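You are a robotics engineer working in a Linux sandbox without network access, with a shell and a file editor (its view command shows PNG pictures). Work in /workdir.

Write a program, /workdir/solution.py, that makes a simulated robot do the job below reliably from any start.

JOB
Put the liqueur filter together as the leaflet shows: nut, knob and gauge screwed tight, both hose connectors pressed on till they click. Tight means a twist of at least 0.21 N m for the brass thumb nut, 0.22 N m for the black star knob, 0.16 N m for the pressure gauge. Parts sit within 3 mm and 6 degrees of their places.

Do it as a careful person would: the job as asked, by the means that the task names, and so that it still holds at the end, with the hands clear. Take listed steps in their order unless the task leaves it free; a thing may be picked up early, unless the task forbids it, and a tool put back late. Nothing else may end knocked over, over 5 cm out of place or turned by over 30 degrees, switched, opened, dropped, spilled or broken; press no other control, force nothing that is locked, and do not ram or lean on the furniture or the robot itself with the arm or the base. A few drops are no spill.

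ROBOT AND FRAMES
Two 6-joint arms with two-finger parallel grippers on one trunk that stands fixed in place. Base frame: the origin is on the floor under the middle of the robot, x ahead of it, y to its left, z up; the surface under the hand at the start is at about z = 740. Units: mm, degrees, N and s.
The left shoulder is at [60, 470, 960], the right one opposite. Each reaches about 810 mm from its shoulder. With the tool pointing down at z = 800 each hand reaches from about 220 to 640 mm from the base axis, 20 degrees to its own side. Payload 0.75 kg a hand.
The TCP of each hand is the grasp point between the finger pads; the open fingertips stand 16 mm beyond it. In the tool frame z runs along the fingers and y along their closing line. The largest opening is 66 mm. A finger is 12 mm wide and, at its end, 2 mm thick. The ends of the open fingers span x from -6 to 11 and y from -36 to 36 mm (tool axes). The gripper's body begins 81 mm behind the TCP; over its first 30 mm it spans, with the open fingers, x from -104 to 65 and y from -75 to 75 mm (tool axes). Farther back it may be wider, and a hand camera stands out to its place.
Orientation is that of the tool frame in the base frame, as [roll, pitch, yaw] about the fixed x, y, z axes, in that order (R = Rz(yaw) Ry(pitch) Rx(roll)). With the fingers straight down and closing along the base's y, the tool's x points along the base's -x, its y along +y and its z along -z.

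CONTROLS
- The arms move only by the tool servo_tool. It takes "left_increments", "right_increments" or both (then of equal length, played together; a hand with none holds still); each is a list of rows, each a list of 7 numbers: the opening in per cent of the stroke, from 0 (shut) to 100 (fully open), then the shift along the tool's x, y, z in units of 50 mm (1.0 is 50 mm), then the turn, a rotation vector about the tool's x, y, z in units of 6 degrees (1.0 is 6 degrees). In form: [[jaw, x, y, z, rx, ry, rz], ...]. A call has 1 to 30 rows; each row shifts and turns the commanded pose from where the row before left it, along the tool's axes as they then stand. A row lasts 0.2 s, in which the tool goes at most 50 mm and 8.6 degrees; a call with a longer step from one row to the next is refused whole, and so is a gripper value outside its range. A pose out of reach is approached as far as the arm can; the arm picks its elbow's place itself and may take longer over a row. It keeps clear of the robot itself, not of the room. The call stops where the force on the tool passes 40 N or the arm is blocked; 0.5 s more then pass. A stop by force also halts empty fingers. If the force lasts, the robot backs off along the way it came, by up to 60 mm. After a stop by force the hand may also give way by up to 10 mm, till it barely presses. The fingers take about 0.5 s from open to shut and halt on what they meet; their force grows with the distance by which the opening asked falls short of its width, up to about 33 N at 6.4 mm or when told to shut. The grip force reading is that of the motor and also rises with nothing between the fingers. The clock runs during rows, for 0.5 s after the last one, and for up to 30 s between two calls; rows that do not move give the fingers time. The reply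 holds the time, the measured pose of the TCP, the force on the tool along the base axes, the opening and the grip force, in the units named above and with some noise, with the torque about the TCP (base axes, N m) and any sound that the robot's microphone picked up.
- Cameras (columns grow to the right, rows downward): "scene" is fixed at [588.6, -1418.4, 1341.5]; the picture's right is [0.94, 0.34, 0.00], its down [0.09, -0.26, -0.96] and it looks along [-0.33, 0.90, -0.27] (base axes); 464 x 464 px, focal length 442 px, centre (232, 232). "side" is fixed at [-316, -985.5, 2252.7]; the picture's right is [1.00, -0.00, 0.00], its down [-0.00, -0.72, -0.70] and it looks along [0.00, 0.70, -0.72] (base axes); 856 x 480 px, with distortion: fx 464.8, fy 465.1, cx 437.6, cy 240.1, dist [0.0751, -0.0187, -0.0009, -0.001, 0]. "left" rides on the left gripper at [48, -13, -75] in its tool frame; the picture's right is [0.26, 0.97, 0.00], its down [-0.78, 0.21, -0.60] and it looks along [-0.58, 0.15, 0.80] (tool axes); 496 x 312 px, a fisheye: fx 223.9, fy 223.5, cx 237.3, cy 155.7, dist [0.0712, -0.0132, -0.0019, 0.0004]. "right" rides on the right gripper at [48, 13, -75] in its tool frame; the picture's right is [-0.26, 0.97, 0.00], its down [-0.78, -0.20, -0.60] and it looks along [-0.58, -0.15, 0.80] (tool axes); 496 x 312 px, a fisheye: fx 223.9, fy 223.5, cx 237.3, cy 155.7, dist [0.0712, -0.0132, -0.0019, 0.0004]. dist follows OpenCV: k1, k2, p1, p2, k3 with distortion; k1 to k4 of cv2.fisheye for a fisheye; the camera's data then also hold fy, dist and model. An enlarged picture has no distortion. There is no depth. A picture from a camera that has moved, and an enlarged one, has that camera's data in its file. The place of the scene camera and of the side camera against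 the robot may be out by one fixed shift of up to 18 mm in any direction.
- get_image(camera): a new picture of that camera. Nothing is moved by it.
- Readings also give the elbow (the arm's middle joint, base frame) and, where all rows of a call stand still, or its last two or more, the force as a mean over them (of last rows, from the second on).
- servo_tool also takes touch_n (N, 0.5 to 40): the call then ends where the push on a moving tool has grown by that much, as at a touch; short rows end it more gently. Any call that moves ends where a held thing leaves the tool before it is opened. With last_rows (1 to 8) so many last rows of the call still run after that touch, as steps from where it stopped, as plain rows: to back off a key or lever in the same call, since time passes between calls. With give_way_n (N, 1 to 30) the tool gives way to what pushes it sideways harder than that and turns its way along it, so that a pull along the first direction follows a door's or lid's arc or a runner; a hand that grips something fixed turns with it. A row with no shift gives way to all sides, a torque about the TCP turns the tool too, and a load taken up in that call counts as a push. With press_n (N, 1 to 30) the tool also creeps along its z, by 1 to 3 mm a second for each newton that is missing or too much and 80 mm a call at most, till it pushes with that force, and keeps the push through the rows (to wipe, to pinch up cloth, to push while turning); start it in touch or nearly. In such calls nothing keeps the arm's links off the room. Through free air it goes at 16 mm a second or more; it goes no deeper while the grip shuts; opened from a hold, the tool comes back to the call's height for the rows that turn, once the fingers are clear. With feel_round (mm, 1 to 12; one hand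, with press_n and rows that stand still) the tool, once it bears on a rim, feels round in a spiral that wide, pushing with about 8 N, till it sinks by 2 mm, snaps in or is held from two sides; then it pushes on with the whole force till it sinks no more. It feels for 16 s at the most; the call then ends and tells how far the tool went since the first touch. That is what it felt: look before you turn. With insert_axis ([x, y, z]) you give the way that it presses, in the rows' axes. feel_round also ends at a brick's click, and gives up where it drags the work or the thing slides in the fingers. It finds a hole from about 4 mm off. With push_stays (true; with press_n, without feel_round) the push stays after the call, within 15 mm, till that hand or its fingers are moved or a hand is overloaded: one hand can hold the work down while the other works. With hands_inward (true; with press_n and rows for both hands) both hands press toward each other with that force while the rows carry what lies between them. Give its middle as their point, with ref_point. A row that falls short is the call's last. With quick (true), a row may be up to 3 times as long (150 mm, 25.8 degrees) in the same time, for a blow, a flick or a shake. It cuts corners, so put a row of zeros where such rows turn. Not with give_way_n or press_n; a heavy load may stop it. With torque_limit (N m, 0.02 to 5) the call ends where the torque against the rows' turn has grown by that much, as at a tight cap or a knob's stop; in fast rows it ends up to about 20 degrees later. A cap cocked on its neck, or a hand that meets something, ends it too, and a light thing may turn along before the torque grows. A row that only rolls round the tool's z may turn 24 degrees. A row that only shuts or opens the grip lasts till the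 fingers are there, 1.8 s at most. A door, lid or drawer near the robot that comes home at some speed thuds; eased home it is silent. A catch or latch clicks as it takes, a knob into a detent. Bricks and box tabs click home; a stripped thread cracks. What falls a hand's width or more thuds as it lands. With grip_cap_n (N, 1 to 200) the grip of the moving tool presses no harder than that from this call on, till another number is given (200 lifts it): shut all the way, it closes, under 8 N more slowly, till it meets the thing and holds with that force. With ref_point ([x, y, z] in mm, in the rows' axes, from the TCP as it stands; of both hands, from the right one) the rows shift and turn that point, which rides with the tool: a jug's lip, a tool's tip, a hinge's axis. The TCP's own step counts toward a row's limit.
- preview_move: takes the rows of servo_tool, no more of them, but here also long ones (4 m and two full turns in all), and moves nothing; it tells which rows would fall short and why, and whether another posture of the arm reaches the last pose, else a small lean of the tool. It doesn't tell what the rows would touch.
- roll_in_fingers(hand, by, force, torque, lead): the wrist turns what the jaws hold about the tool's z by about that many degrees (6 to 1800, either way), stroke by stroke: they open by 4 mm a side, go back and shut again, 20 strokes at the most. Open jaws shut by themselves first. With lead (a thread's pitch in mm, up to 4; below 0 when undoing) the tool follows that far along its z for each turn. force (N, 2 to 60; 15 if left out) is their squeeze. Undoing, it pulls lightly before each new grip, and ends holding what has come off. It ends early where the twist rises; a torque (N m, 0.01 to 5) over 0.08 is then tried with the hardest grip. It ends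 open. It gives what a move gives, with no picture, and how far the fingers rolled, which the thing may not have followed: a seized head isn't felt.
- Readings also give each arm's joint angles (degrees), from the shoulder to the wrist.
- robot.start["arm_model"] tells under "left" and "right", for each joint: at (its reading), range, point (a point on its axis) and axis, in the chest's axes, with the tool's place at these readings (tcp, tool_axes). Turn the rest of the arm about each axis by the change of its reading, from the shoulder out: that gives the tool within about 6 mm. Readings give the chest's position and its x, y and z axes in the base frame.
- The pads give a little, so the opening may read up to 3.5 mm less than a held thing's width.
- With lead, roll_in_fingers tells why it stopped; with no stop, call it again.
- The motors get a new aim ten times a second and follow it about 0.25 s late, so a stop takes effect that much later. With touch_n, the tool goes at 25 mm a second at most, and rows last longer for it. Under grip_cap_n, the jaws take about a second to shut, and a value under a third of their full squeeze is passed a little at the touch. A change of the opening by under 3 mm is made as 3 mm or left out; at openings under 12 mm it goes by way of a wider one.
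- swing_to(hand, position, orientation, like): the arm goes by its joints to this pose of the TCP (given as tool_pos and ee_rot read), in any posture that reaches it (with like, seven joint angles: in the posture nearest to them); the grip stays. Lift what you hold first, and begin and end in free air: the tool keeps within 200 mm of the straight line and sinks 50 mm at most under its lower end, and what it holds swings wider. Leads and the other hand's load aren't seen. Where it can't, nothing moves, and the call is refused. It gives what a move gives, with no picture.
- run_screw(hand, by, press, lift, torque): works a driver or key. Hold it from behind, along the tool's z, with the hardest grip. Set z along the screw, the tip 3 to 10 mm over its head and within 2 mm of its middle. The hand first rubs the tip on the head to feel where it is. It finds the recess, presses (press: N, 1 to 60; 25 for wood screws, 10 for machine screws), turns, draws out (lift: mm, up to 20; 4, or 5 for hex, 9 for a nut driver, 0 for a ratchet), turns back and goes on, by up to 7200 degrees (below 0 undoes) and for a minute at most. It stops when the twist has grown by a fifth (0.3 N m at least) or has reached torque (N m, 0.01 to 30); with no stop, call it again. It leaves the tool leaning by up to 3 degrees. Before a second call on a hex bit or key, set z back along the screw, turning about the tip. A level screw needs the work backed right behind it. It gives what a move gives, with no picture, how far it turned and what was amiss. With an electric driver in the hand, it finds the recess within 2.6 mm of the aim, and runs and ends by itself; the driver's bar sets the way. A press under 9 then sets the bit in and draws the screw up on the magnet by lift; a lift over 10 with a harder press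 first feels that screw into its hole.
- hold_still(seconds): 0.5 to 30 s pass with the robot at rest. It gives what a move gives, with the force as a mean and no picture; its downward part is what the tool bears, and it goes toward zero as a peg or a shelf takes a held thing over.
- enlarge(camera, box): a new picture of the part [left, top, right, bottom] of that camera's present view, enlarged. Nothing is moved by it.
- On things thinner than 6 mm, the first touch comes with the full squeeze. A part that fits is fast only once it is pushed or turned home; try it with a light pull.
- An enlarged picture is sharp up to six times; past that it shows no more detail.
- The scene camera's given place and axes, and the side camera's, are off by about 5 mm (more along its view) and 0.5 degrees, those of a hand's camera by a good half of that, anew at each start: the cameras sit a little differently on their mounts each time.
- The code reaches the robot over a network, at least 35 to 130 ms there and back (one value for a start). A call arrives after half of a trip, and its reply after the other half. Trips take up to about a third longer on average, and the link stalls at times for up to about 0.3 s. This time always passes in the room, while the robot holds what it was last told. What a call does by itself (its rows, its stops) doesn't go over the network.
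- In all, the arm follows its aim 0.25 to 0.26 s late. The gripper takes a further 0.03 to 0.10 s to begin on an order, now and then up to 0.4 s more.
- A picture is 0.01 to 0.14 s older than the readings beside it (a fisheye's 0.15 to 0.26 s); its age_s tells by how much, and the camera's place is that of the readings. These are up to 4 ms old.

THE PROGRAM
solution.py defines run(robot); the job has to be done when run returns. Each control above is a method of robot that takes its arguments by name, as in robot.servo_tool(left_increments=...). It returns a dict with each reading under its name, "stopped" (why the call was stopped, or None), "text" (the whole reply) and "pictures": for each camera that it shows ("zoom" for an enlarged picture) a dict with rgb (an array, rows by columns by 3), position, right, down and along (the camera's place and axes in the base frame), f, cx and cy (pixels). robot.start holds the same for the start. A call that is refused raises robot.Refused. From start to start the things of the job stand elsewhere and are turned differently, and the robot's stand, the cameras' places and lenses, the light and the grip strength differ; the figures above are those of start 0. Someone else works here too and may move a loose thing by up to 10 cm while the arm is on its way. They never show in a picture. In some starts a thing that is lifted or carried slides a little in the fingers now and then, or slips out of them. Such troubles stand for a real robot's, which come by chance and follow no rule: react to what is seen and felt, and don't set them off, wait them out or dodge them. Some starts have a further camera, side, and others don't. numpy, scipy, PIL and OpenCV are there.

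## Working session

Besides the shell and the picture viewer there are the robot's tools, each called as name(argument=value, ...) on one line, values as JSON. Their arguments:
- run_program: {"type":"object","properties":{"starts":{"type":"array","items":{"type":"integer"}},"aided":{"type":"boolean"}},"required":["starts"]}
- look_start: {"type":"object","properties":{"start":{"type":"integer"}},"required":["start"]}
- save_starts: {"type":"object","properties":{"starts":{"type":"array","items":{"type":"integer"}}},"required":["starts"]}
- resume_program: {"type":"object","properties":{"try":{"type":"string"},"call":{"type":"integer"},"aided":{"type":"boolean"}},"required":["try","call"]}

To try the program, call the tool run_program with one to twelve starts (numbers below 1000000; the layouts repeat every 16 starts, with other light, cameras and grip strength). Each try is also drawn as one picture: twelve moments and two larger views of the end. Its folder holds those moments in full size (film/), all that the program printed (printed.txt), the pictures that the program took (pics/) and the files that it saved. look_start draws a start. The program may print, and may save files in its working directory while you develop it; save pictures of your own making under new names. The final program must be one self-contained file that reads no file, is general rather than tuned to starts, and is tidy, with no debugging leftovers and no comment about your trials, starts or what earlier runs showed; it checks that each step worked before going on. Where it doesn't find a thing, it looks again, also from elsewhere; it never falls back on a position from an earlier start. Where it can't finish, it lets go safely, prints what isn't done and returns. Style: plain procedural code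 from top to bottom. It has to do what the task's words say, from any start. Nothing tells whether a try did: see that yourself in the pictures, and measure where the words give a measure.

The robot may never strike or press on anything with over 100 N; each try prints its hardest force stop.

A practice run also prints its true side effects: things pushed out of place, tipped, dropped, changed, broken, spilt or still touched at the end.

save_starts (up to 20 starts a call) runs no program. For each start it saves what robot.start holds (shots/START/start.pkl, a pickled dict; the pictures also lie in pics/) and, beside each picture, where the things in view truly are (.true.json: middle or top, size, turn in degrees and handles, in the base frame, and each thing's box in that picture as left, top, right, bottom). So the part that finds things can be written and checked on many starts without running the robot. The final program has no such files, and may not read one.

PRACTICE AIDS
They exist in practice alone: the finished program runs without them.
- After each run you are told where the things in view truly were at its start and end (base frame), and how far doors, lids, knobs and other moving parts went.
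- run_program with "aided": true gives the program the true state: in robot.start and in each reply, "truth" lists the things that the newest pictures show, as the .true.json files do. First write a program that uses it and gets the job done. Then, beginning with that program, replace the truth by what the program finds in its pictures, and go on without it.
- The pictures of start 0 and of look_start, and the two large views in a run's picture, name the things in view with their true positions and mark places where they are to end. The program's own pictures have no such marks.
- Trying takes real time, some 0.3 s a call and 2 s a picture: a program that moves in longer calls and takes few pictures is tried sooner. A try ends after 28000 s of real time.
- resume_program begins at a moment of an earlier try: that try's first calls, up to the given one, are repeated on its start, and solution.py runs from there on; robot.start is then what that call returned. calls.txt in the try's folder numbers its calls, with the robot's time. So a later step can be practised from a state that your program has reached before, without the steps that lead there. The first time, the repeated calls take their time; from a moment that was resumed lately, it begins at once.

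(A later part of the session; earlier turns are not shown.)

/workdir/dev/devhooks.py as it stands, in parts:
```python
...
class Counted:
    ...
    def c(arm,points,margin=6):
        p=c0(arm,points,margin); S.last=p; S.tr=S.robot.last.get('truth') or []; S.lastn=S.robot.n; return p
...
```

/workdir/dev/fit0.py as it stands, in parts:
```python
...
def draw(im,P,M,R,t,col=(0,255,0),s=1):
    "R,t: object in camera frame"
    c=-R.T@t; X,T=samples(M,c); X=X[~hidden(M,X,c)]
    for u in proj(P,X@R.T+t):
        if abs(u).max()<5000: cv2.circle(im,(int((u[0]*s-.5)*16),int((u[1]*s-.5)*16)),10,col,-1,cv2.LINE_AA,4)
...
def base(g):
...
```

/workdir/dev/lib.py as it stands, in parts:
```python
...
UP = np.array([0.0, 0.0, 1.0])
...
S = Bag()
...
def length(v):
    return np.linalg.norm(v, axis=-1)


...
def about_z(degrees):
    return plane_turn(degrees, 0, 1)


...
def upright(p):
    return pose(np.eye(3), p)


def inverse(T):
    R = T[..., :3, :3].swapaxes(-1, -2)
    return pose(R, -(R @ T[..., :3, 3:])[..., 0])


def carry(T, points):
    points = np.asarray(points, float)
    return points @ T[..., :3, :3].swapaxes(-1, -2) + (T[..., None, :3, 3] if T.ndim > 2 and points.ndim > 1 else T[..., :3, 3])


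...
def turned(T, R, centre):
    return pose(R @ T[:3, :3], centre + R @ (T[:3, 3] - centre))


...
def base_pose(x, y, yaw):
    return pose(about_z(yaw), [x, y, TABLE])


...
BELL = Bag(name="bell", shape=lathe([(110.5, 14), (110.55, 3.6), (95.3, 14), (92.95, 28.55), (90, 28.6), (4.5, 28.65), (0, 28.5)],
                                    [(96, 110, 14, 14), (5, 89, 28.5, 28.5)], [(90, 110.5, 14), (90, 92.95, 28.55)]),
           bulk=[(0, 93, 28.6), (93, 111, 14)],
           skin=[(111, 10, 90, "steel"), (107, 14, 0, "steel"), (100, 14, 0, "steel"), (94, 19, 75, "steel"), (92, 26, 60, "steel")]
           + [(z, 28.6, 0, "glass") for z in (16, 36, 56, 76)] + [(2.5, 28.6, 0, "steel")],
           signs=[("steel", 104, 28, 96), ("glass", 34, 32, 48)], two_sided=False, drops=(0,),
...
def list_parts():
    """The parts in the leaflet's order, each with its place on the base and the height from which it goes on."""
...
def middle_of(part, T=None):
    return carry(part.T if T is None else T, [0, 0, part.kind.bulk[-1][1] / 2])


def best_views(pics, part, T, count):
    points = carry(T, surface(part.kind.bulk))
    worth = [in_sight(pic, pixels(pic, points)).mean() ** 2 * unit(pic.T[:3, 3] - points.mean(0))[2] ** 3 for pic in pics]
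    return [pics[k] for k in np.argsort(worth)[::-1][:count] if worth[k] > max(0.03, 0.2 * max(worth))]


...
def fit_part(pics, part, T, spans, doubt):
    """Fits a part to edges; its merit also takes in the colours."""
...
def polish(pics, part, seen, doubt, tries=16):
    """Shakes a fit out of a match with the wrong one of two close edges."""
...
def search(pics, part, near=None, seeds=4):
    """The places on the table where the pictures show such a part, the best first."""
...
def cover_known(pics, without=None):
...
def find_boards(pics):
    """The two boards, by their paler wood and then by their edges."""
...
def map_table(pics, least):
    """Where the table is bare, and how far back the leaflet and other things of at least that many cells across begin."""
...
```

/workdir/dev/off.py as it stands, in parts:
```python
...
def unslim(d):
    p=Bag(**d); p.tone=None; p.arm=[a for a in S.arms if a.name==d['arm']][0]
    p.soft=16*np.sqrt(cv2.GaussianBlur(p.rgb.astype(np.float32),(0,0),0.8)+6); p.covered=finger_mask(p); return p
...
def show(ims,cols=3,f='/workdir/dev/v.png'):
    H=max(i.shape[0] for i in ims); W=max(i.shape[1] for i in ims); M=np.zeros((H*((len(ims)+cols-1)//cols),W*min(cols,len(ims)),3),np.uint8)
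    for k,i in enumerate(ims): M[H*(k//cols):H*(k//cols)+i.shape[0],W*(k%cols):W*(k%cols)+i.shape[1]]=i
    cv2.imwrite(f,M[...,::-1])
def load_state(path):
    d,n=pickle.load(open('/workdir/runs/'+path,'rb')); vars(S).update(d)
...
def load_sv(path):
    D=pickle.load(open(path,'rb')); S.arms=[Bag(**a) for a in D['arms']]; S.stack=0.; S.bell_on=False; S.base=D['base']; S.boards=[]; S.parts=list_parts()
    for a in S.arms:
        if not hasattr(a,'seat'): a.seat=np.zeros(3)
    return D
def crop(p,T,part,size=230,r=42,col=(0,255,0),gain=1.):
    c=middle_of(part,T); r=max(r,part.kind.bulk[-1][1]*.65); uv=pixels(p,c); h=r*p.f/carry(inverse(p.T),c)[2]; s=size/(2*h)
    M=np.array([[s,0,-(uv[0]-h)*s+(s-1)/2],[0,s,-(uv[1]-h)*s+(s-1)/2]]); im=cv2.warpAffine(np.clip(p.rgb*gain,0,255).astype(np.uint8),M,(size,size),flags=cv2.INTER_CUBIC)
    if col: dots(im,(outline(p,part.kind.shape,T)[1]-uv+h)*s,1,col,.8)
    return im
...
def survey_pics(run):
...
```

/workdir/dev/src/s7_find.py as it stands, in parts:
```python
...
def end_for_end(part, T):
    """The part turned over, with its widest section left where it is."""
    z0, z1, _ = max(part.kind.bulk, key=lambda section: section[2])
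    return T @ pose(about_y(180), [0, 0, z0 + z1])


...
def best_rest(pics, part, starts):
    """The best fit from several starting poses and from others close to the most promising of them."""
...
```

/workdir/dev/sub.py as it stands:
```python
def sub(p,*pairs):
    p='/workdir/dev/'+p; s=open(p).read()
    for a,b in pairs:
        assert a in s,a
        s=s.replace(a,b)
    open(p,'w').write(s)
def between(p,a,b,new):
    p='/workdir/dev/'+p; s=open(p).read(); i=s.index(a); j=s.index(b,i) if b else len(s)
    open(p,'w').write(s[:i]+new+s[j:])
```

```bash
cd /workdir && cat dev/src/s7_find.py
```

```text
# ---------------------------------------------------------------- finding things

# Middle and spread of log(red / green) and log(green / blue), then the range of log(green).
COLOURS = {"sky": (-0.61, -0.47, 0.2, 0.12, 3.5, 6), "blue": (-0.6, -0.75, 0.3, 0.22, 2.5, 6), "red": (1.1, 0.05, 0.35, 0.12, 2.5, 6),
           "coral": (0.8, 0.21, 0.22, 0.1, 3, 6), "brown": (0.315, 0.35, 0.035, 0.06, 3.5, 4.9), "yellow": (0.14, 0.64, 0.06, 0.1, 4, 6),
           "brass": (0.22, 0.9, 0.12, 0.2, 3.3, 6), "white": (0.01, 0.015, 0.055, 0.07, 4.85, 6), "steel": (0.01, 0, 0.07, 0.1, 4, 6),
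           "black": (0, -0.03, 0.12, 0.15, 0, 4.35), "glass": (0, 0.13, 0.06, 0.08, 3.8, 5.1),
           "board": (0.12, 0.26, 0.045, 0.07, 4.4, 6), "table": (0.23, 0.35, 0.055, 0.08, 3.8, 6)}
CELL = 4.0
GRID = np.stack(np.meshgrid(np.arange(170, 780, CELL), np.arange(-680, 680, CELL), TABLE, indexing="ij"), -1)[:, :, 0]


def likeness(tone, colour):
    u, v, u_spread, v_spread, dark, bright = np.float32(colour).T
    lit = np.clip(1 + np.minimum(tone[..., 2] - dark, bright - tone[..., 2]) / 0.2, 0, 1)
    return lit * np.exp(-0.5 * (((tone[..., 0] - u) / u_spread) ** 2 + ((tone[..., 1] - v) / v_spread) ** 2))


def tones_at(pic, points):
    """The colours that a picture shows at some points, and whether it shows them at all."""
    if pic.tone is None:
        r, g, b = np.log(cv2.GaussianBlur(pic.rgb.astype(np.float32), (0, 0), 0.9) / pic.arm.tint + 6).transpose(2, 0, 1)
        pic.tone = np.dstack([r - g, g - b, g])
    uv = pixels(pic, points)
    seen = in_sight(pic, uv)
    at = np.where(seen[..., None], uv, 0).astype(int)
    return pic.tone[at[..., 1], at[..., 0]], seen


def colour_map(pics, colours, height):
    """How much of the colours the pictures show over each cell of the table, and how well they see the cell."""
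    total, weights, points = 0, 0, GRID + height * UP
    for pic in pics:
        tone, seen = tones_at(pic, points)
        weight = seen * unit(pic.T[:3, 3] - points)[..., 2] ** 5
        total, weights = total + weight * sum(likeness(tone, COLOURS[colour]) for colour in colours), weights + weight
    return np.float32(total / (weights + 0.02)), weights


def colour_fit(pics, part, poses):
    """For each pose: how far the part's colours show where they should, less how far they show beside it."""
    z, r, slant, names = zip(*part.kind.skin)
    points = np.vstack([circle(radius, level, 12) @ about_z(11 * k) for k, (level, radius) in enumerate(zip(z, r))])
    slant = np.radians(np.repeat(slant, 12))[:, None]
    normals = unit(points * [1, 1, 0]) * np.cos(slant) + UP * np.sin(slant)
    names, which = np.unique(np.repeat([name or part.colour for name in names], 12), return_inverse=True)
    wall = slant[:, 0] == 0
    points, normals, which = (np.concatenate([a, a[wall] + b]) for a, b in ((points, 4 * normals[wall]), (normals, 0), (which, 0)))
    on = np.arange(len(points)) < len(wall)
    groups = np.float32(np.c_[(which[:, None] == np.arange(len(names))) & on[:, None], ~on])
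    world, matches, weights = carry(poses, points), 0, 0
    for pic in pics:
        facing = (unit(carry(inverse(poses), pic.T[:3, 3])[:, None] - points) * normals).sum(-1)
        tone, seen = tones_at(pic, world)
        weight = seen * np.where(on, np.clip(2.5 * facing - 0.2, 0, 1), abs(facing) < 0.4)
        matches = matches + (weight * likeness(tone, np.array([COLOURS[name] for name in names])[which])) @ groups
        weights = weights + weight @ groups
    share, say = matches / (weights + 1), np.sqrt(weights[:, :-1])
    return (share[:, :-1] * say).sum(1) / (say.sum(1) + 0.2) - 0.6 * share[:, -1]


def rested(part, poses):
    """The poses, raised or lowered till the part touches the table, a board or the base."""
    points = carry(poses, np.vstack([circle(r, z, 12) for z0, z1, r in part.kind.bulk for z in (z0, z1)]))
    floor = np.full(points.shape[:-1], TABLE)
    for T, half_x, half_y, top in flat_blocks():
        local = abs(carry(inverse(T), points))
        floor[(local[..., 0] < half_x - 2) & (local[..., 1] < half_y - 2)] = TABLE + top
    return shifted(poses, (floor - points[..., 2]).max(-1)[:, None] * UP)


def middle_of(part, T=None):
    return carry(part.T if T is None else T, [0, 0, part.kind.bulk[-1][1] / 2])


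def best_views(pics, part, T, count):
    points = carry(T, surface(part.kind.bulk))
    worth = [in_sight(pic, pixels(pic, points)).mean() ** 2 * unit(pic.T[:3, 3] - points.mean(0))[2] ** 3 for pic in pics]
    return [pics[k] for k in np.argsort(worth)[::-1][:count] if worth[k] > max(0.03, 0.2 * max(worth))]


def off_the_edge(point):
    """The heading that leads away from the nearest edge of a board or of the base."""
    edges = [(abs(outside(*over)), bearing(T[:3, k] * np.sign(local[k])))
             for T, *half, _ in flat_blocks() for local in [carry(inverse(T), point)]
             for over in [abs(local[:2]) - half] for k in [over.argmax()]]
    return min(edges)[1]


def poses_at(pics, part, seed, anchor):
    """For each way of resting, the pose near a seed that suits the colours in the pictures best."""
    draw, edge = np.random.default_rng(0), off_the_edge(seed)
    ways = [(0, 0, 0, 0), (7, 20, edge, 0.1), (20, 35, edge, 0.1), (7, 35, 0, 1), (84, 96, 0, 1), (84, 96, 180, 1), (180, 180, 0, 0)]
    low, high, heading, freedom = np.array(ways, float).T[:, :, None]
    best, each = np.c_[np.tile(seed[:2], (len(ways), 1)), heading, (low + high) / 2], np.arange(len(ways))
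    for spread, count in (((4, 4, 60, 8), 50), ((4, 4, 25, 6), 30), ((3, 3, 12, 5), 25), ((2, 2, 8, 4), 25), ((1, 1, 4, 3), 25)):
        x, y, way, tilt = (draw.normal(0, spread, (count, 4)) * (np.arange(count) > 0)[:, None]).T
        trials = np.stack([best[:, :1] + x, best[:, 1:2] + y, best[:, 2:3] + freedom * way, np.clip(best[:, 3:] + tilt, low, high)], -1)
        R = (about_z(trials[..., 2]) @ about_y(trials[..., 3])).reshape(-1, 3, 3)
        poses = rested(part, pose(R, trials[..., :3].reshape(-1, 3) - anchor * R[..., 2]))
        scores = (colour_fit(pics, part, poses) * steadiness(part, poses)).reshape(len(ways), -1)
        best, poses = trials[each, scores.argmax(1)], poses[count * each + scores.argmax(1)]
    return poses[scores.max(1) > max(0.12, 0.55 * scores.max())]


def levelled(part, poses):
    """The nearest poses in which the part stands or lies flat."""
    R = about_z(bearing(poses[:, :3, 2])) @ about_y(90 * np.round(tilt_of(poses) / 90))
    return rested(part, pose(R, middle_of(part, poses)) @ upright(-part.kind.bulk[-1][1] / 2 * UP))


def steadiness(part, poses):
    """Less than one for poses from which a part would drop flat."""
    above = middle_of(part, rested(part, poses))[:, 2] - middle_of(part, levelled(part, poses))[:, 2]
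    on_edge = part.kind.two_sided * (abs(tilt_of(poses) - 90) < 45)
    return np.interp(above, [1.5, 4], [1, 0.65]) * (1 - 0.4 * on_edge)


def end_for_end(part, T):
    """The part turned over, with its widest section left where it is."""
    z0, z1, _ = max(part.kind.bulk, key=lambda section: section[2])
    return T @ pose(about_y(180), [0, 0, z0 + z1])


def fit_part(pics, part, T, spans, doubt):
    """Fits a part to edges; its merit also takes in the colours."""
    spins = (0, 20, 40) if part.kind is KNOB else (0,)
    seen = max((fit(pics, part.kind.shape, T @ pose(about_z(spin), 0), spans, doubt) for spin in spins), key=lambda seen: seen.score)
    seen.colour = float(colour_fit(pics, part, seen.T[None])[0])
    seen.edges = seen.score * min(1, seen.count / (0.9 * len(part.kind.shape.points) + 20))
    seen.merit = seen.edges * np.sqrt(max(seen.colour, 0))
    return seen


def polish(pics, part, seen, doubt, tries=16):
    """Shakes a fit out of a match with the wrong one of two close edges."""
    draw = np.random.default_rng(0)
    for _ in range(tries):
        jolt = draw.normal(0, np.minimum(doubt, [2, 2, 2, 1.3, 1.3, 1.3]))
        start = shifted(turned(seen.T, from_rotvec(jolt[:3]), middle_of(part, seen.T)), jolt[3:])
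        rival = fit_part(pics, part, start, (1.5, 1, 0.7, 0.7), doubt)
        seen = rival if rival.score > seen.score + 0.02 else seen
    return seen


def best_rest(pics, part, starts):
    """The best fit from several starting poses and from others close to the most promising of them."""
    def attempt(T):
        T = end_for_end(part, T) if part.kind.two_sided and T[2, 2] < 0 else T
        level = abs(T[2, 2]) > 0.9999 or abs(T[2, 2]) < 0.0001
        seen = fit_part(pics, part, T, (4, 3, 2, 1.5), (*[0.5 if level else 4] * 2, 8, 5, 5, 2 if len(pics) > 1 else 0.15 if level else 0.4))
        seen.start, seen.merit = T, seen.merit * steadiness(part, seen.T[None])[0]
        return seen

    draw, height = np.random.default_rng(0), part.kind.bulk[-1][1]
    fits = [max((attempt(T @ upright(along * UP)) for along in ((0, -5, 5) if abs(T[2, 2]) < 0.5 else (0,))), key=lambda seen: seen.merit)
            for T in starts]
    fits = sorted(fits, key=lambda seen: -seen.merit)[:4]
    for k, seen in enumerate(fits):
        for n in range(9 if 0.08 < fits[0].merit < 2.5 * seen.merit else 0):
            T, centre = fits[k].T, middle_of(part, fits[k].T)
            if abs(seen.start[2, 2]) > 0.9999:
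                T = turned(T, swing(T[:3, 2], seen.start[:3, 2]), centre)
            elif abs(T[2, 2]) > 0.5:
                T = turned(T, from_rotvec(draw.normal(0, 8, 3)), centre)
            else:
                T = end_for_end(part, T) if n % 3 == 0 else T @ upright(draw.normal(0, 0.08 * height) * UP)
            T = shifted(T, draw.normal(0, 2.5 if n else 0, 3))[None]
            T = (levelled if part.kind is BELL and n % 4 < 3 else rested)(part, T)[0]
            fits[k] = max(fits[k], attempt(T), key=lambda seen: seen.merit)
            if fits[k].score > 0.6:
                break
    return max(fits, key=lambda seen: seen.merit)


def search(pics, part, near=None, seeds=4):
    """The places on the table where the pictures show such a part, the best first."""
    found, far = [], CELL * length(np.indices((41, 41)).T - 20.0)
    wood, weights = colour_map(pics, ["table", "board"], 4)
    shown = np.float32(weights > 0.02)
    for colour, height, radius, anchor in part.kind.signs:
        share, _ = colour_map(pics, [colour or part.colour], height)
        inside, beside = far < radius + 1, (far > radius + 4) & (far < radius + 16)
        ring = np.float32((far > radius + 12) & (far < radius + 45))
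        on_table = np.clip((cv2.filter2D(shown * (wood > 0.2), -1, ring) + 20) / (cv2.filter2D(shown, -1, ring) + 30) / 0.6, 0, 1)
        on_table *= np.where(GRID[..., 0] > S.back - 14, 0.6, 1)
        response = cv2.filter2D(share, -1, inside / inside.sum() - beside / beside.sum()) * on_table
        if near is not None:
            response *= length(GRID[..., :2] - near[:2]) < 150
        for _ in range(seeds):
            cell = np.unravel_index(response.argmax(), response.shape)
            if response[cell] < 0.08:
                break
            response *= length(GRID - GRID[cell]) > radius + 12
            views = best_views(pics, part, upright(GRID[cell] + (height - anchor) * UP), 3)
            starts = poses_at(views, part, GRID[cell], anchor) if views else []
            if len(starts):
                seen = best_rest(views, part, starts)
                seen.merit *= on_table[cell] * min(1, seen.score / 0.42) ** 2
                found.append(seen)
    return sorted(found, key=lambda seen: -seen.merit)


def cover(pics, points):
    """Blots a known thing out of the pictures."""
    for pic in pics:
        local = carry(inverse(pic.T), points)
        if local[:, 2].min() > 10:
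            hull = cv2.convexHull(np.clip(project(pic, local), -3000, 3000).astype(np.int32))
            pic.covered = cv2.fillConvexPoly(pic.covered.astype(np.uint8), hull, 1) > 0


def cover_part(pics, part, T):
    for section in part.kind.bulk:
        cover(pics, carry(T, surface([section])))


def cover_known(pics, without=None):
    cover(pics, carry(S.base, surface([(PLATE, ROD_TOP, 6)])))
    cover(pics, carry(S.base, circle(23, BOSS, 16)))
    for x, y in NIPPLE.values():
        cover(pics, carry(S.base, circle(16, PLATE, 16) + [x, y, 0]))
    for part in S.parts:
        if part is not without and part.T is not None:
            cover_part(pics, part, part.T)


def find_boards(pics):
    """The two boards, by their paler wood and then by their edges."""
    S.boards = []
    pale = colour_map(pics, ["board"], BOARD)[0] - colour_map(pics, ["table"], BOARD)[0]
    for (half_x, half_y), pegs in BOARDS:
        best, offsets = None, CELL * (np.indices((91, 91)).transpose(1, 2, 0) - 45.0)
        for yaw in range(-88, 90, 4):
            local = abs(offsets @ about_z(yaw)[:2, :2])
            kernel = (local[..., 0] < half_x) & (local[..., 1] < half_y)
            response = cv2.filter2D(pale, -1, kernel / kernel.sum(), borderType=cv2.BORDER_CONSTANT)
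            if best is None or response.max() > best[0]:
                best = response.max(), pose(about_z(yaw), GRID.reshape(-1, 3)[response.argmax()])
        if best[0] > 0.15:
            corners = [(x * half_x, y * half_y, BOARD) for x, y in ((-1, -1), (1, -1), (1, 1), (-1, 1))]
            shape = shape_of(lines=[(corners[k - 1], corners[k]) for k in range(4)])
            views = sorted(pics, key=lambda pic: length(pic.T[:3, 3] - best[1][:3, 3]))[:8]
            T = fit(views, shape, best[1], (8, 6, 4, 3, 2), (0.01, 0.01, 4, 8, 8, 0.01)).T
            S.boards.append(Bag(T=T, half=(half_x, half_y), pegs=pegs))
            local = abs(carry(inverse(T), GRID))
            pale[(local[..., 0] < half_x) & (local[..., 1] < half_y)] = -1


def map_table(pics, least):
    """Where the table is bare, and how far back the leaflet and other things of at least that many cells across begin."""
    wood, weights = colour_map(pics, ["table", "board"], 2)
    S.bare = cv2.medianBlur(np.uint8((wood > 0.3) | (weights < 0.02) & (GRID[..., 0] > 330)), 5) > 0
    clutter = cv2.morphologyEx(np.uint8(~S.bare), cv2.MORPH_OPEN, np.ones((least, least), np.uint8))
    clutter[(GRID[..., 0] < 540) | (abs(GRID[..., 1]) > 620)] = 0
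    clutter[-8:] = 1
    _, labels = cv2.connectedComponents(clutter)
    near_edge = S.bare[GRID[:, 0, 0] < 400].mean(0) > 0.2
    back, y = np.where(near_edge, GRID[(labels == labels[-1, 0]).argmax(0), 0, 0], 750), GRID[0, :, 1]
    S.back = (back + abs(y[:, None] - y)).min(1)


def adopt(part, found):
    """Takes the best find that isn't another known part for the part."""
    for seen in found:
        centre = middle_of(part, seen.T)
        if seen.merit > 0.18 and all(length(middle_of(known) - centre) > 18 for known in S.parts if known.T is not None):
            part.T = rested(part, seen.T[None])[0]
            return True
    return False


def spot_parts(pics):
    """Looks for all parts whose places aren't known."""
    cover_known(pics)
    for kind in (BELL, PLUG, RING, KNOB, NUT, DISC, GAUGE):
        for colour in COLOURS:
            missing = [part for part in S.parts if part.kind is kind and part.colour == colour and part.T is None]
            found = search(pics, missing[0], seeds=len(missing) + 3) if missing else []
            for part in missing:
                if adopt(part, found):
                    cover_part(pics, part, part.T)


def overlook():
    """Enlarged pictures of the whole table, from both hands."""
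    pics = []
    for arm in S.arms[::-1]:
        take_turn(arm)
        for T in lookouts(arm):
            travel(arm, T)
            pics += [develop(arm, S.robot.enlarge(camera=arm.name, box=[u, 0, u + 200, 200])["pictures"]["zoom"]) for u in (40, 236)]
    return pics


def survey(pics):
    find_boards(pics)
    map_table(pics, 17)
    spot_parts(pics)
    cover(pics, carry(S.base, [[x, y, z] for x in (-92, 92) for y in (-60, 60) for z in (0, PLATE)]))
    map_table(pics, 5)
```

```bash
cd /workdir/dev && cat c7.py && cat b7.py
```

```text
from off import *
import glob,time
for n in sys.argv[1:] or [f[3:5] for f in sorted(glob.glob('sv/*.pkl'))]:
    D=load_sv(f'sv/{n}.pkl'); P=[unslim(d) for d in D['survey']]; t=time.time()
    B=[t for t in D['truth'].values() if t['name']=='filter base'][0]; M=S.base@inverse(base_pose(*B['centre'][:2],B['yaw']))
    runner={}; s0=lib.search
    def srch(pics,part,*a,**k):
        F=s0(pics,part,*a,**k); tt=[carry(M,t['centre']) for t in D['truth'].values() if t['name']==part.name]
        runner[part.name]=max([f.merit for f in F if min(length(middle_of(part,f.T)-c) for c in tt)>25]+[0]); return F
    MER={}; a0=lib.adopt
    def ad(part,found):
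        r=a0(part,found)
        if r: MER[id(part)]=max(f.merit for f in found if length(middle_of(part,f.T)-middle_of(part))<6)
        return r
    lib.adopt=ad; lib.search=srch; survey(P); lib.search=s0; lib.adopt=a0; out=f'{n} {time.time()-t:.0f}s'
    for p in S.parts:
        if p.T is None: out+=f' {p.colour[:3]}:NONE'; continue
        tt=min([t for t in D['truth'].values() if t['name']==p.name],key=lambda t:length(t['centre']-middle_of(p)))
        e=middle_of(p)-carry(M,tt['centre']); et=angle(p.T[:3,2],UP)-tt.get('tilt',0)
        bad=length(e[:2])>5.5 or abs(e[2])>4 or abs(et)>5; m=MER.get(id(p),0); r=runner[p.name]
        if bad or m<.33 or r>.14: out+=f' {p.kind.name[:2]}{p.colour[:2]}:{m*100:.0f}/{r*100:.0f}'+(f'({length(e[:2]):.0f},{e[2]:.0f},{et:.0f})' if bad else '')
    print(out,flush=True)
    pickle.dump((S.base,S.boards,[p.T for p in S.parts],S.bare,S.back),open(f'sv/w{n}.p','wb'))
from off import *
import time,glob
def world(n):
    D=load_sv(f'sv/{n}.pkl'); S.base,S.boards,Ts,S.bare,S.back=pickle.load(open(f'sv/w{n}.p','rb'))
    for p,T in zip(S.parts,Ts): p.T=rested(p,T[None])[0]
    for a in S.arms: a.held=None
if __name__=='__main__':
  for n in sys.argv[1:] or [f[3:5] for f in sorted(glob.glob('sv/*.pkl'))]:
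    world(n); t=time.time(); out=''
    for p in S.parts:
        for k in range(3):
            try: b=plan_carry(p)
            except Trouble: out+=f' {p.kind.name}:NONE'+(f'[{bearing(p.T[:3,2]):.0f}]' if p.T[2,2]<.5 else ''); break
            if p.kind is DISC and b.stop is None: break
            out+=(f' {p.kind.name[:2]}:' if k==0 else '>')+f'{b.grip.arm.name[0].upper()}{b.grip.lean:.0f}'+('~' if b.stop is not None and b.stop[2,2]<.5 else '')
            if b.stop is None: out+=f'({b.cost:.0f})'; break
            p.T=b.stop
        p.T=S.base@upright(p.place)
        try:
            if p.kind in (NUT,KNOB,GAUGE): b=plan_turning(p); out+=f'[T {b.grip.arm.name[0].upper()}{b.grip.lean} {b.last-b.first:.0f}]'
            if p.kind is PLUG:
                room=surroundings(p); options=[grip_at(arm,*PLUG.regrip,lean) for lean in (0,10,-10,20,-20,30,-30,45) for arm in S.arms]
                b=cheapest(options,lambda grip:way_in(grip,room,around(shifted(p.T,4*UP),grip.G))); out+=f'[P {b.grip.arm.name[0].upper()}{b.grip.lean}]' if b else '[P NONE]'
        except Trouble: out+='[T NONE]'
    print(n,out,round(time.time()-t),flush=True)
```

```bash
cd /workdir/dev && ls sv/*.pkl | wc -l; export OMP_NUM_THREADS=1 OPENBLAS_NUM_THREADS=1; L=$(ls sv/*.pkl | cut -c4-5); A=$(echo $L | cut -d' ' -f1-7); B=$(echo $L | cut -d' ' -f8-); (python3 c7.py $A; python3 b7.py $A) > /tmp/cA.txt 2>&1 & (python3 c7.py $B; python3 b7.py $B) > /tmp/cB.txt 2>&1; wait; cat /tmp/cA.txt /tmp/cB.txt | cut -c1-260
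```

```text
13
16 14s rico:33/0(4,-4,-9) gawh:54/20
17 15s
18 17s disk:32/0(2,-1,-6)
19 13s plbl:45/18
20 15s diwh:58/16
21 14s diwh:48/25
23 15s
16  ri:L-40(9) nu:R40(5)[T L0 339] be:L40(5) kn:R40(4)[T L0 339] ga:L30(2)[T L8 90] pl:R65(19)[P L10] pl:R60(8)[P R45] 31
17  ri:R-40(9) nu:R20(2)[T R0 336] be:R5(0) kn:R5(0)[T R0 336] ga:R-90~>L45(5)[T R8 51] pl:R45(7)[P R10] pl:R65(16)[P R-10] 31
18  ri:L-40(9) nu:L0(2)[T L0 336] be:R35(3) kn:R25(2)[T L0 336] ga:R20(1)[T R34 69] pl:R65(11)[P L10] pl:R55(9)[P R10] 16
19  ri:L-40(9) nu:R5(1)[T R8 204] be:R15(1) kn:R10(1)[T R8 162] ga:R15>L30(3)[T L45 42] pl:R55(7)[P R10] pl:R45(7)[P R20] 17
20  ri:L-40(8) nu:R10(2)[T R8 192] be:R105~>L45(5) kn:R15(1)[T R8 147] ga:R10(0)[T R16 111] pl:R55(8)[P L10] pl:R55(9)[P R10] 23
21  ri:L-45(6) nu:R0(1)[T R0 339] be:R5(0) kn:R5(0)[T R0 339] ga:R10(0)[T R16 111] pl:R65(11)[P R10] pl:R90~>L45(7)[P R10] 29
23  ri:L-40(8) nu:R20(3)[T L0 339] be:R15(1) kn:R5(0)[T L0 339] ga:R50(7)[T L16 111] pl:R60(11)[P R10] pl:R65(8)[P L10] 12
24 16s diwh:56/16 gawh:42/13(1,1,8)
25 16s best:30/6 plre:31/0
26 15s diwh:65/31
28 17s diwh:51/15 gawh:54/17
30 15s ste:NONE
31 16s knbl:46/4(6,1,0) gawh:47/19(6,0,0)
24  ri:L-40(9) nu:R0(1)[T R0 339] be:R5(0) kn:R5(0)[T R0 339] ga:R10(0)[T L16 111] pl:R50(7)[P R-10] pl:R50(17)[P L10] 19
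25  ri:L-40(9) nu:L15(2)[T L0 336] be:R30(3) kn:R25(2)[T L0 336] ga:R10(1)[T R16 63] pl:R50(11)[P L10] pl:R-55(9)[P R10] 15
26  ri:L-40(6) nu:R35(6)[T L0 339] be:R40(5) kn:R35(4)[T L8 234] ga:R20(1)[T L16 111] pl:R50>L15(3)[P L20] pl:R50(8)[P L10] 19
28  ri:L-40(9) nu:R-10(3)[T R0 339] be:R10(0) kn:R5(0)[T R0 339] ga:R10(0)[T R16 111] pl:R45(7)[P R20] pl:R60(11)[P L10] 12
Traceback (most recent call last):
  File "/workdir/dev/b7.py", line 9, in <module>
    world(n); t=time.time(); out=''
    ~~~~~^^^
  File "/workdir/dev/b7.py", line 5, in world
    for p,T in zip(S.parts,Ts): p.T=rested(p,T[None])[0]
                                             ~^^^^^^
TypeError: 'NoneType' object is not subscriptable
```

```bash
cd /workdir/dev && cat off.py; diff src_029b/s7_find.py src/s7_find.py; diff src_029b/s5_parts.py src/s5_parts.py; diff src_029b/s3_vision.py src/s3_vision.py
```

```text
import pickle,sys,numpy as np,cv2
import lib
from lib import *
np.set_printoptions(suppress=True,precision=2,linewidth=200)
def restore(arms):
    S.arms=[Bag(**a) for a in arms]; S.stack=0.; S.bell_on=False
def unslim(d):
    p=Bag(**d); p.tone=None; p.arm=[a for a in S.arms if a.name==d['arm']][0]
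    p.soft=16*np.sqrt(cv2.GaussianBlur(p.rgb.astype(np.float32),(0,0),0.8)+6); p.covered=finger_mask(p); return p
def big(p,s=2,gain=1): return cv2.resize(np.clip(p.rgb*float(gain),0,255).astype(np.uint8),None,fx=s,fy=s,interpolation=cv2.INTER_CUBIC)
def dots(im,uv,s=2,col=(0,255,0),r=1.):
    for u in np.atleast_2d(uv):
        if abs(u).max()<5000: cv2.circle(im,(int((u[0]*s-.5)*16),int((u[1]*s-.5)*16)),int(r*16),col,-1,cv2.LINE_AA,4)
def show(ims,cols=3,f='/workdir/dev/v.png'):
    H=max(i.shape[0] for i in ims); W=max(i.shape[1] for i in ims); M=np.zeros((H*((len(ims)+cols-1)//cols),W*min(cols,len(ims)),3),np.uint8)
    for k,i in enumerate(ims): M[H*(k//cols):H*(k//cols)+i.shape[0],W*(k%cols):W*(k%cols)+i.shape[1]]=i
    cv2.imwrite(f,M[...,::-1])
def load_state(path):
    d,n=pickle.load(open('/workdir/runs/'+path,'rb')); vars(S).update(d)
def kept(f):
    d=pickle.load(open(f,'rb')); p=Bag(**d); p.tone=None; a=[a for a in S.arms if a.name==d['arm']][0] if hasattr(S,'arms') else Bag(name=d['arm'],side=1 if d['arm']=='left' else -1,tint=np.ones(3))
    p.arm=Bag(**dict(vars(a),fix=d['fix'],mount=d['mount']))
    lib.touch_up(p) if hasattr(lib,'touch_up') else None
    if not hasattr(p,'soft'): p.soft=16*np.sqrt(cv2.GaussianBlur(p.rgb.astype(np.float32),(0,0),0.8)+6); p.covered=finger_mask(p)
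    return p
def load_sv(path):
    D=pickle.load(open(path,'rb')); S.arms=[Bag(**a) for a in D['arms']]; S.stack=0.; S.bell_on=False; S.base=D['base']; S.boards=[]; S.parts=list_parts()
    for a in S.arms:
        if not hasattr(a,'seat'): a.seat=np.zeros(3)
    return D
def crop(p,T,part,size=230,r=42,col=(0,255,0),gain=1.):
    c=middle_of(part,T); r=max(r,part.kind.bulk[-1][1]*.65); uv=pixels(p,c); h=r*p.f/carry(inverse(p.T),c)[2]; s=size/(2*h)
    M=np.array([[s,0,-(uv[0]-h)*s+(s-1)/2],[0,s,-(uv[1]-h)*s+(s-1)/2]]); im=cv2.warpAffine(np.clip(p.rgb*gain,0,255).astype(np.uint8),M,(size,size),flags=cv2.INTER_CUBIC)
    if col: dots(im,(outline(p,part.kind.shape,T)[1]-uv+h)*s,1,col,.8)
    return im
def true_pose(D,part,k=0):
    B=[t for t in D['truth'].values() if t['name']=='filter base'][0]; M=S.base@inverse(base_pose(*B['centre'][:2],B['yaw']))
    t=[t for t in D['truth'].values() if t['name']==part.name][k]
    return upright(carry(M,t['centre'])-UP*part.kind.bulk[-1][1]/2),t.get('tilt',0)
def load_o(f):
    d=pickle.load(open(f,'rb')); a=Bag(**d['arm']); S.arms=[a]; S.base=d['base']; S.boards=d['boards']; S.stack=d['stack']; S.bell_on=d['bell']; S.parts=list_parts()
    for p,T in zip(S.parts,d['parts']): p.T=T
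    p=unslim(dict(d['pic'],rgb=cv2.imdecode(d['pic']['rgb'],1)))
    return p,d
def which(d):
    if d['held']: return S.parts[d['held'][0]]
    return min([p for p in S.parts if p.T is not None],key=lambda p:length(middle_of(p)-middle_of(p,d['T'])))
import json,glob as _g
from PIL import Image
def pic_of(run,n):
    f=_g.glob(f'/workdir/runs/{run}/pics/{n:03d}_*.json'); f=[x for x in f if 'true' not in x][0]
    d=json.load(open(f)); d['rgb']=np.array(Image.open(f.replace('.json','.png')).convert('RGB')); return d
def survey_pics(run):
    names=sorted(_g.glob(f'/workdir/runs/{run}/pics/*.png')); ns=[int(f.split('/')[-1].split('_')[0]) for f in names]
    z=[n for n,f in zip(ns,names) if 'zoom' in f]
    k0=next(k for k in range(len(z)-19) if all(z[k+2*j+1]==z[k+2*j]+1 for j in range(10)) and ns.index(z[k+19])-ns.index(z[k])==19)
    P=[]
    for k,n in enumerate(z[k0:k0+20]):
        a=S.arms[k<10]; a.width=66.; P.append(develop(a,pic_of(run,n)))
    return P
105a106,111
> def levelled(part, poses):
>     """The nearest poses in which the part stands or lies flat."""
>     R = about_z(bearing(poses[:, :3, 2])) @ about_y(90 * np.round(tilt_of(poses) / 90))
>     return rested(part, pose(R, middle_of(part, poses)) @ upright(-part.kind.bulk[-1][1] / 2 * UP))
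> 
> 
108,112c114,115
<     centre = upright([0, 0, part.kind.bulk[-1][1] / 2])
<     tilt = np.degrees(np.arccos(np.clip(poses[:, 2, 2], -1, 1)))
<     level = pose(about_z(bearing(poses[:, :3, 2])) @ about_y(90 * np.round(tilt / 90)), (poses @ centre)[:, :3, 3]) @ inverse(centre)
<     above = (rested(part, poses) @ centre)[:, 2, 3] - (rested(part, level) @ centre)[:, 2, 3]
<     on_edge = part.kind.two_sided * (abs(tilt - 90) < 45)
---
>     above = middle_of(part, rested(part, poses))[:, 2] - middle_of(part, levelled(part, poses))[:, 2]
>     on_edge = part.kind.two_sided * (abs(tilt_of(poses) - 90) < 45)
127c130,131
<     seen.merit = seen.score * np.sqrt(max(seen.colour, 0)) * min(1, seen.count / (0.9 * len(part.kind.shape.points) + 20))
---
>     seen.edges = seen.score * min(1, seen.count / (0.9 * len(part.kind.shape.points) + 20))
>     seen.merit = seen.edges * np.sqrt(max(seen.colour, 0))
146c150
<         level = abs(T[2, 2]) > 0.9999
---
>         level = abs(T[2, 2]) > 0.9999 or abs(T[2, 2]) < 0.0001
164c168,169
<             T = rested(part, shifted(T, draw.normal(0, 2.5 if n else 0, 3))[None])[0]
---
>             T = shifted(T, draw.normal(0, 2.5 if n else 0, 3))[None]
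>             T = (levelled if part.kind is BELL and n % 4 < 3 else rested)(part, T)[0]
```

```bash
cd /workdir/dev && cat build.py && cat > j1.py <<'EOF'
from off import *
import time
for n in sys.argv[1:]:
    D=load_sv(f'sv/{n}.pkl'); P=[unslim(d) for d in D['survey']]
    find_boards(P); map_table(P,17); cover_known(P)
    part=[p for p in S.parts if p.kind is BELL][0]
    B=[t for t in D['truth'].values() if t['name']=='filter base'][0]; M=S.base@inverse(base_pose(*B['centre'][:2],B['yaw']))
    t=[t for t in D['truth'].values() if t['name']==part.name][0]; c=carry(M,t['centre'])
    F=search(P,part,seeds=4)
    print(n,c.round(),t.get('tilt'))
    ims=[]
    for f in F[:4]:
        print('  ',(middle_of(part,f.T)-c).round(),f.T[:3,2].round(2),'m%.2f s%.2f c%.2f n%d'%(f.merit,f.score,f.colour,f.count))
    f=min(F,key=lambda f:length(middle_of(part,f.T)-c))
    ims=[crop(p,f.T,part,400,gain=1.2) for p in best_views(P,part,f.T,3)]
    show(ims)
EOF
python3 j1.py 20 25 30
```

```text
import glob,sys
src=''.join(open(f).read()+'\n\n' for f in sorted(glob.glob('/workdir/dev/src/s*.py'))).rstrip()+'\n'
if len(sys.argv)>1: src+='\n\n'+open('/workdir/dev/devhooks.py').read()+'\n\n'+open(sys.argv[1]).read()
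open('/workdir/solution.py','w').write(src)
open('/workdir/dev/lib.py','w').write(''.join(open(f).read()+'\n\n' for f in sorted(glob.glob('/workdir/dev/src/s*.py'))))
20 [545. -81. 768.] 90
   [-0. -0. -1.] [ 0.44  0.9  -0.  ] m0.40 s0.57 c0.50 n944
   [  70. -226.    9.] [-0.51 -0.86 -0.01] m0.04 s0.22 c0.36 n719
   [-8.  0.  1.] [0.27 0.96 0.  ] m0.02 s0.19 c0.25 n918
   [-132.  121.   53.] [-0.23  0.07  0.97] m0.02 s0.17 c0.41 n604
25 [483. -93. 804.] 0
   [ 0. -0. -2.] [ 0.01 -0.    1.  ] m0.30 s0.46 c0.44 n999
   [ 292. -463.  -35.] [1.   0.01 0.  ] m0.06 s0.45 c0.37 n132
   [ 132. -464.  -35.] [-1.   -0.01 -0.  ] m0.04 s0.26 c0.39 n246
   [-119.  136.   17.] [-0.33  0.05  0.94] m0.02 s0.17 c0.44 n461
30 [628. -93. 768.] 90
   [ 0.  1. -2.] [ 0.58  0.81 -0.  ] m0.12 s0.31 c0.50 n623
   [ 57. 248.   0.] [ 0.03 -1.    0.  ] m0.07 s0.27 c0.33 n540
   [19. 20. 27.] [ 0. -0.  1.] m0.03 s0.21 c0.33 n541
   [  12. -367.   28.] [-0. -0.  1.] m0.01 s0.16 c0.35 n375
```

View /workdir/dev/v.png

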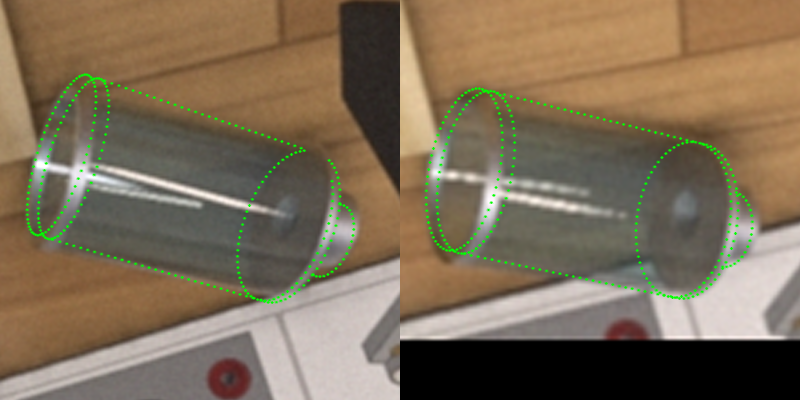

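```bash
cd /workdir/dev && cat >> j1.py <<'EOF'
    V=best_views(P,part,f.T,3)
    for doubt in ((0.5,0.5,3,3,3,2),(2,2,3,3,3,2),(4,4,8,5,5,2)):
        t0=time.time(); g=polish(V,part,fit_part(V,part,f.T,(1.5,1,.7),doubt),doubt)
        print('  polish',doubt,(middle_of(part,g.T)-c).round(1),g.T[:3,2].round(2),'m%.2f s%.2f c%.2f n%d'%(g.merit,g.score,g.colour,g.count),round(time.time()-t0,1))
    show([crop(p,g.T,part,400,gain=1.2) for p in V])
EOF
python3 j1.py 20 25 30 | grep -E "^[0-9]|polish"
```

```text
20 [545. -81. 768.] 90
  polish (0.5, 0.5, 3, 3, 3, 2) [-0.3 -0.5 -1.3] [ 0.45  0.9  -0.  ] m0.40 s0.57 c0.50 n944 0.2
  polish (2, 2, 3, 3, 3, 2) [-0.3 -0.5 -1.3] [ 0.45  0.9  -0.  ] m0.40 s0.57 c0.50 n944 0.2
  polish (4, 4, 8, 5, 5, 2) [-0.3 -0.5 -1.3] [ 0.45  0.9  -0.  ] m0.40 s0.57 c0.50 n944 0.2
25 [483. -93. 804.] 0
  polish (0.5, 0.5, 3, 3, 3, 2) [ 0.3 -0.5 -2.1] [0.01 0.   1.  ] m0.34 s0.51 c0.43 n1002 0.2
  polish (2, 2, 3, 3, 3, 2) [ 0.2 -0.5 -2.1] [0.01 0.   1.  ] m0.34 s0.52 c0.43 n1002 0.2
  polish (4, 4, 8, 5, 5, 2) [ 0.3 -0.5 -2.1] [0.01 0.   1.  ] m0.34 s0.51 c0.44 n1003 0.2
30 [628. -93. 768.] 90
  polish (0.5, 0.5, 3, 3, 3, 2) [ 0.4  0.4 -1.5] [0.5  0.87 0.  ] m0.32 s0.46 c0.49 n635 0.1
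  polish (2, 2, 3, 3, 3, 2) [ 0.8  0.3 -1.8] [0.5  0.87 0.  ] m0.32 s0.45 c0.50 n634 0.1
  polish (4, 4, 8, 5, 5, 2) [-0.3  0.4 -1.2] [ 0.5   0.87 -0.01] m0.34 s0.48 c0.51 n635 0.1
```

```bash
cd /workdir/dev && cat > e_tmp.py <<'EOF'
from sub import *
sub('src/s7_find.py',('''            else:
                T = end_for_end(part, T) if n % 3 == 0 else T @ upright(draw.normal(0, 0.08 * height) * UP)
''','''            elif n % 3 == 0:
                T = end_for_end(part, T)
            else:
                T = turned(T, about_z(draw.normal(0, 4)), centre) @ upright(draw.normal(0, 0.06 * height) * UP)
'''),
('''                seen = best_rest(views, part, starts)
''','''                seen = best_rest(views, part, starts)
                if part.kind is BELL and seen.merit > 0.05:
                    seen = polish(views, part, seen, (0.5, 0.5, 3, 3, 3, 2 if len(views) > 1 else 0.2))
'''))
EOF
python3 e_tmp.py && python3 build.py; export OMP_NUM_THREADS=1 OPENBLAS_NUM_THREADS=1; L=$(ls sv/*.pkl | cut -c4-5); A=$(echo $L | cut -d' ' -f1-7); B=$(echo $L | cut -d' ' -f8-); (python3 c7.py $A) > /tmp/cA.txt 2>&1 & (python3 c7.py $B; python3 b7.py 30 31) > /tmp/cB.txt 2>&1; wait; cat /tmp/cA.txt /tmp/cB.txt | cut -c1-260
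```

```text
16 13s rico:33/0(4,-4,-9) gawh:54/21
17 14s
18 17s disk:32/0(2,-1,-6)
19 13s plbl:45/18
20 16s diwh:58/16
21 15s diwh:48/25
23 15s
24 14s diwh:56/16 gawh:42/13(1,1,8)
25 14s
26 15s diwh:65/31
28 17s diwh:51/15 gawh:54/16
30 15s ste:NONE
31 17s knbl:46/6(6,1,0) gawh:47/19(6,0,0)
Traceback (most recent call last):
  File "/workdir/dev/b7.py", line 9, in <module>
    world(n); t=time.time(); out=''
    ~~~~~^^^
  File "/workdir/dev/b7.py", line 5, in world
    for p,T in zip(S.parts,Ts): p.T=rested(p,T[None])[0]
                                             ~^^^^^^
TypeError: 'NoneType' object is not subscriptable
```

```bash
cd /workdir/dev && python3 j1.py 30; sed -n '/^def fit(/,/^def /p' src/s3_vision.py
```

```text
30 [628. -93. 768.] 90
   [-10.  -3.   8.] [0.5  0.86 0.02] m0.14 s0.34 c0.42 n638
   [ 32. 278.  28.] [-0.    0.01  1.  ] m0.03 s0.22 c0.33 n757
   [19. 20. 27.] [ 0. -0.  1.] m0.03 s0.21 c0.33 n541
   [  12. -367.   28.] [-0. -0.  1.] m0.01 s0.16 c0.35 n375
  polish (0.5, 0.5, 3, 3, 3, 2) [-9.9 -2.7  8.3] [0.5  0.87 0.02] m0.23 s0.35 c0.42 n638 0.2
  polish (2, 2, 3, 3, 3, 2) [-9.9 -2.7  8.3] [0.5  0.87 0.02] m0.23 s0.35 c0.42 n638 0.2
  polish (4, 4, 8, 5, 5, 2) [-9.8 -2.7  8.3] [0.49 0.87 0.02] m0.23 s0.35 c0.42 n638 0.1
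def fit(pics, shape, T, spans, doubt, screens=(), anchor=None):
    """Pulls a shape onto the edges of pictures, searching spans millimetres wide.

    doubt says by how much (degrees about, millimetres along the base axes) it may leave the anchor pose."""
    anchor = T if anchor is None else anchor
    prior = np.diag(1 / np.array(doubt, float) ** 2)
    result = Bag(T=T, score=0.0, count=0, info=0 * prior)
    for span in spans:
        found = []
        for pic in pics:
            points, uv, normals = outline(pic, shape, T, screens)
            if len(points) > 5:
                reach = float(np.clip(span * pic.f / np.linalg.norm(T[:3, 3] - pic.T[:3, 3]), 2.0, 30.0))
                offset, trust = nearest_edges(pic, uv, normals, reach)
                found.append((pic, carry(inverse(T), points), uv + offset[:, None] * normals, normals, trust, reach))
        if not found:
            return result
        for _ in range(2):
            info, pull, good = 0 * prior, np.zeros(6), []
            for pic, local, edge, normals, trust, reach in found:
                points = carry(T, local)
                uv = pixels(pic, points + 0.05 * np.eye(4, 3)[:, None])
                miss = ((edge - uv[3]) * normals).sum(1)
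                G = ((uv[:3] - uv[3]) * normals).sum(2).T / 0.05
                J = np.c_[np.radians(np.cross(points - T[:3, 3], G)), G]
                soft = max(0.25 * reach, 0.6)
                weight = trust / (1 + (miss / soft) ** 2) / (2.5 * soft) ** 2
                info, pull = info + J.T @ (J * weight[:, None]), pull + J.T @ (weight * miss)
                good.append(trust * np.exp(-(miss / (1.5 * soft)) ** 2))
            step = np.linalg.solve(info + prior, pull + prior @ twist_between(T, anchor))
            T = pose(from_rotvec(step[:3]) @ T[:3, :3], T[:3, 3] + step[3:])
        good = np.concatenate(good)
        result = Bag(T=T, score=float(good.mean()), count=len(good), info=info)
    return result
```

```bash
cd /workdir/dev && cat > j2.py <<'EOF'
from off import *
import time,json,glob
def sets():
    for n in ('20','25','30','16','23'):
        D=load_sv(f'sv/{n}.pkl'); yield n,[unslim(d) for d in D['survey']],list(D['truth'].values())
    for s in (52,54,59,62,49,51,57):
        run=f'029_start{s}'; load_state(run+'/state_0.pkl'); S.parts=list_parts(); S.boards=[]
        P=survey_pics(run); T={}
        for f in sorted(glob.glob(f'/workdir/shots/{s%16}/pics/*.true.json')):
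            d=json.load(open(f)); 
            for t in (d if isinstance(d,list) else d.get('things',d.get('truth'))): T[t['name']]=t
        yield run[-2:],P,list(T.values())
for n,P,TR in sets():
    find_boards(P); map_table(P,17); cover_known(P)
    part=[p for p in S.parts if p.kind is BELL][0]
    B=[t for t in TR if t['name']=='filter base'][0]; M=S.base@inverse(base_pose(*B['centre'][:2],B['yaw']))
    t=[t for t in TR if t['name']==part.name][0]; c=carry(M,t['centre']); t0=time.time()
    F=search(P,part,seeds=4)
    print(n,t.get('tilt'),*['%s %s m%.2f s%.2f |'%((middle_of(part,f.T)-c).round(),f.T[:3,2].round(2),f.merit,f.score) for f in F[:2]],round(time.time()-t0))
EOF
python3 j2.py
```

```text
20 90 [-0. -0. -1.] [ 0.45  0.9  -0.  ] m0.40 s0.57 | [  74. -221.    8.] [-0.5  -0.87 -0.01] m0.03 s0.20 | 5
25 0 [ 0. -1. -2.] [0.01 0.   1.  ] m0.34 s0.51 | [ 297. -463.  -35.] [ 1.    0.01 -0.  ] m0.07 s0.45 | 4
30 90 [-10.  -3.   8.] [0.5  0.86 0.02] m0.14 s0.34 | [ 32. 278.  28.] [-0.    0.01  1.  ] m0.03 s0.22 | 4
16 0 [ 1.  1. -2.] [-0.01 -0.    1.  ] m0.36 s0.61 | [141. 366.  -8.] [0.01 0.01 1.  ] m0.07 s0.28 | 3
23 0 [ 0. -0. -1.] [ 0. -0.  1.] m0.34 s0.50 | [ 0. -0. -1.] [ 0. -0.  1.] m0.34 s0.49 | 3
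52 90 [-0. -0. -2.] [ 0.44  0.9  -0.  ] m0.41 s0.58 | [-2. -6. -0.] [-0.26 -0.97 -0.01] m0.03 s0.21 | 4
54 90 [-4.  3.  0.] [-0.91 -0.41  0.  ] m0.33 s0.51 | [-3.  2.  1.] [-0.91 -0.41  0.  ] m0.33 s0.49 | 4
59 90 [  55. -402.   26.] [-0.   -0.01  1.  ] m0.02 s0.17 | [  55. -402.   26.] [-0.   -0.01  1.  ] m0.02 s0.17 | 3
62 90 [ 36. 433.  27.] [-0.   -0.01  1.  ] m0.07 s0.29 | [-190. -280.   -0.] [ 0.5  -0.86  0.  ] m0.06 s0.26 | 4Traceback (most recent call last):
  File "/workdir/dev/j2.py", line 8, in sets
    P=survey_pics(run); T={}
  File "/workdir/dev/off.py", line 56, in survey_pics
    k0=next(k for k in range(len(z)-19) if all(z[k+2*j+1]==z[k+2*j]+1 for j in range(10)) and ns.index(z[k+19])-ns.index(z[k])==19)
StopIteration

The above exception was the direct cause of the following exception:

Traceback (most recent call last):
  File "/workdir/dev/j2.py", line 13, in <module>
    for n,P,TR in sets():
                  ~~~~^^
RuntimeError: generator raised StopIteration
```

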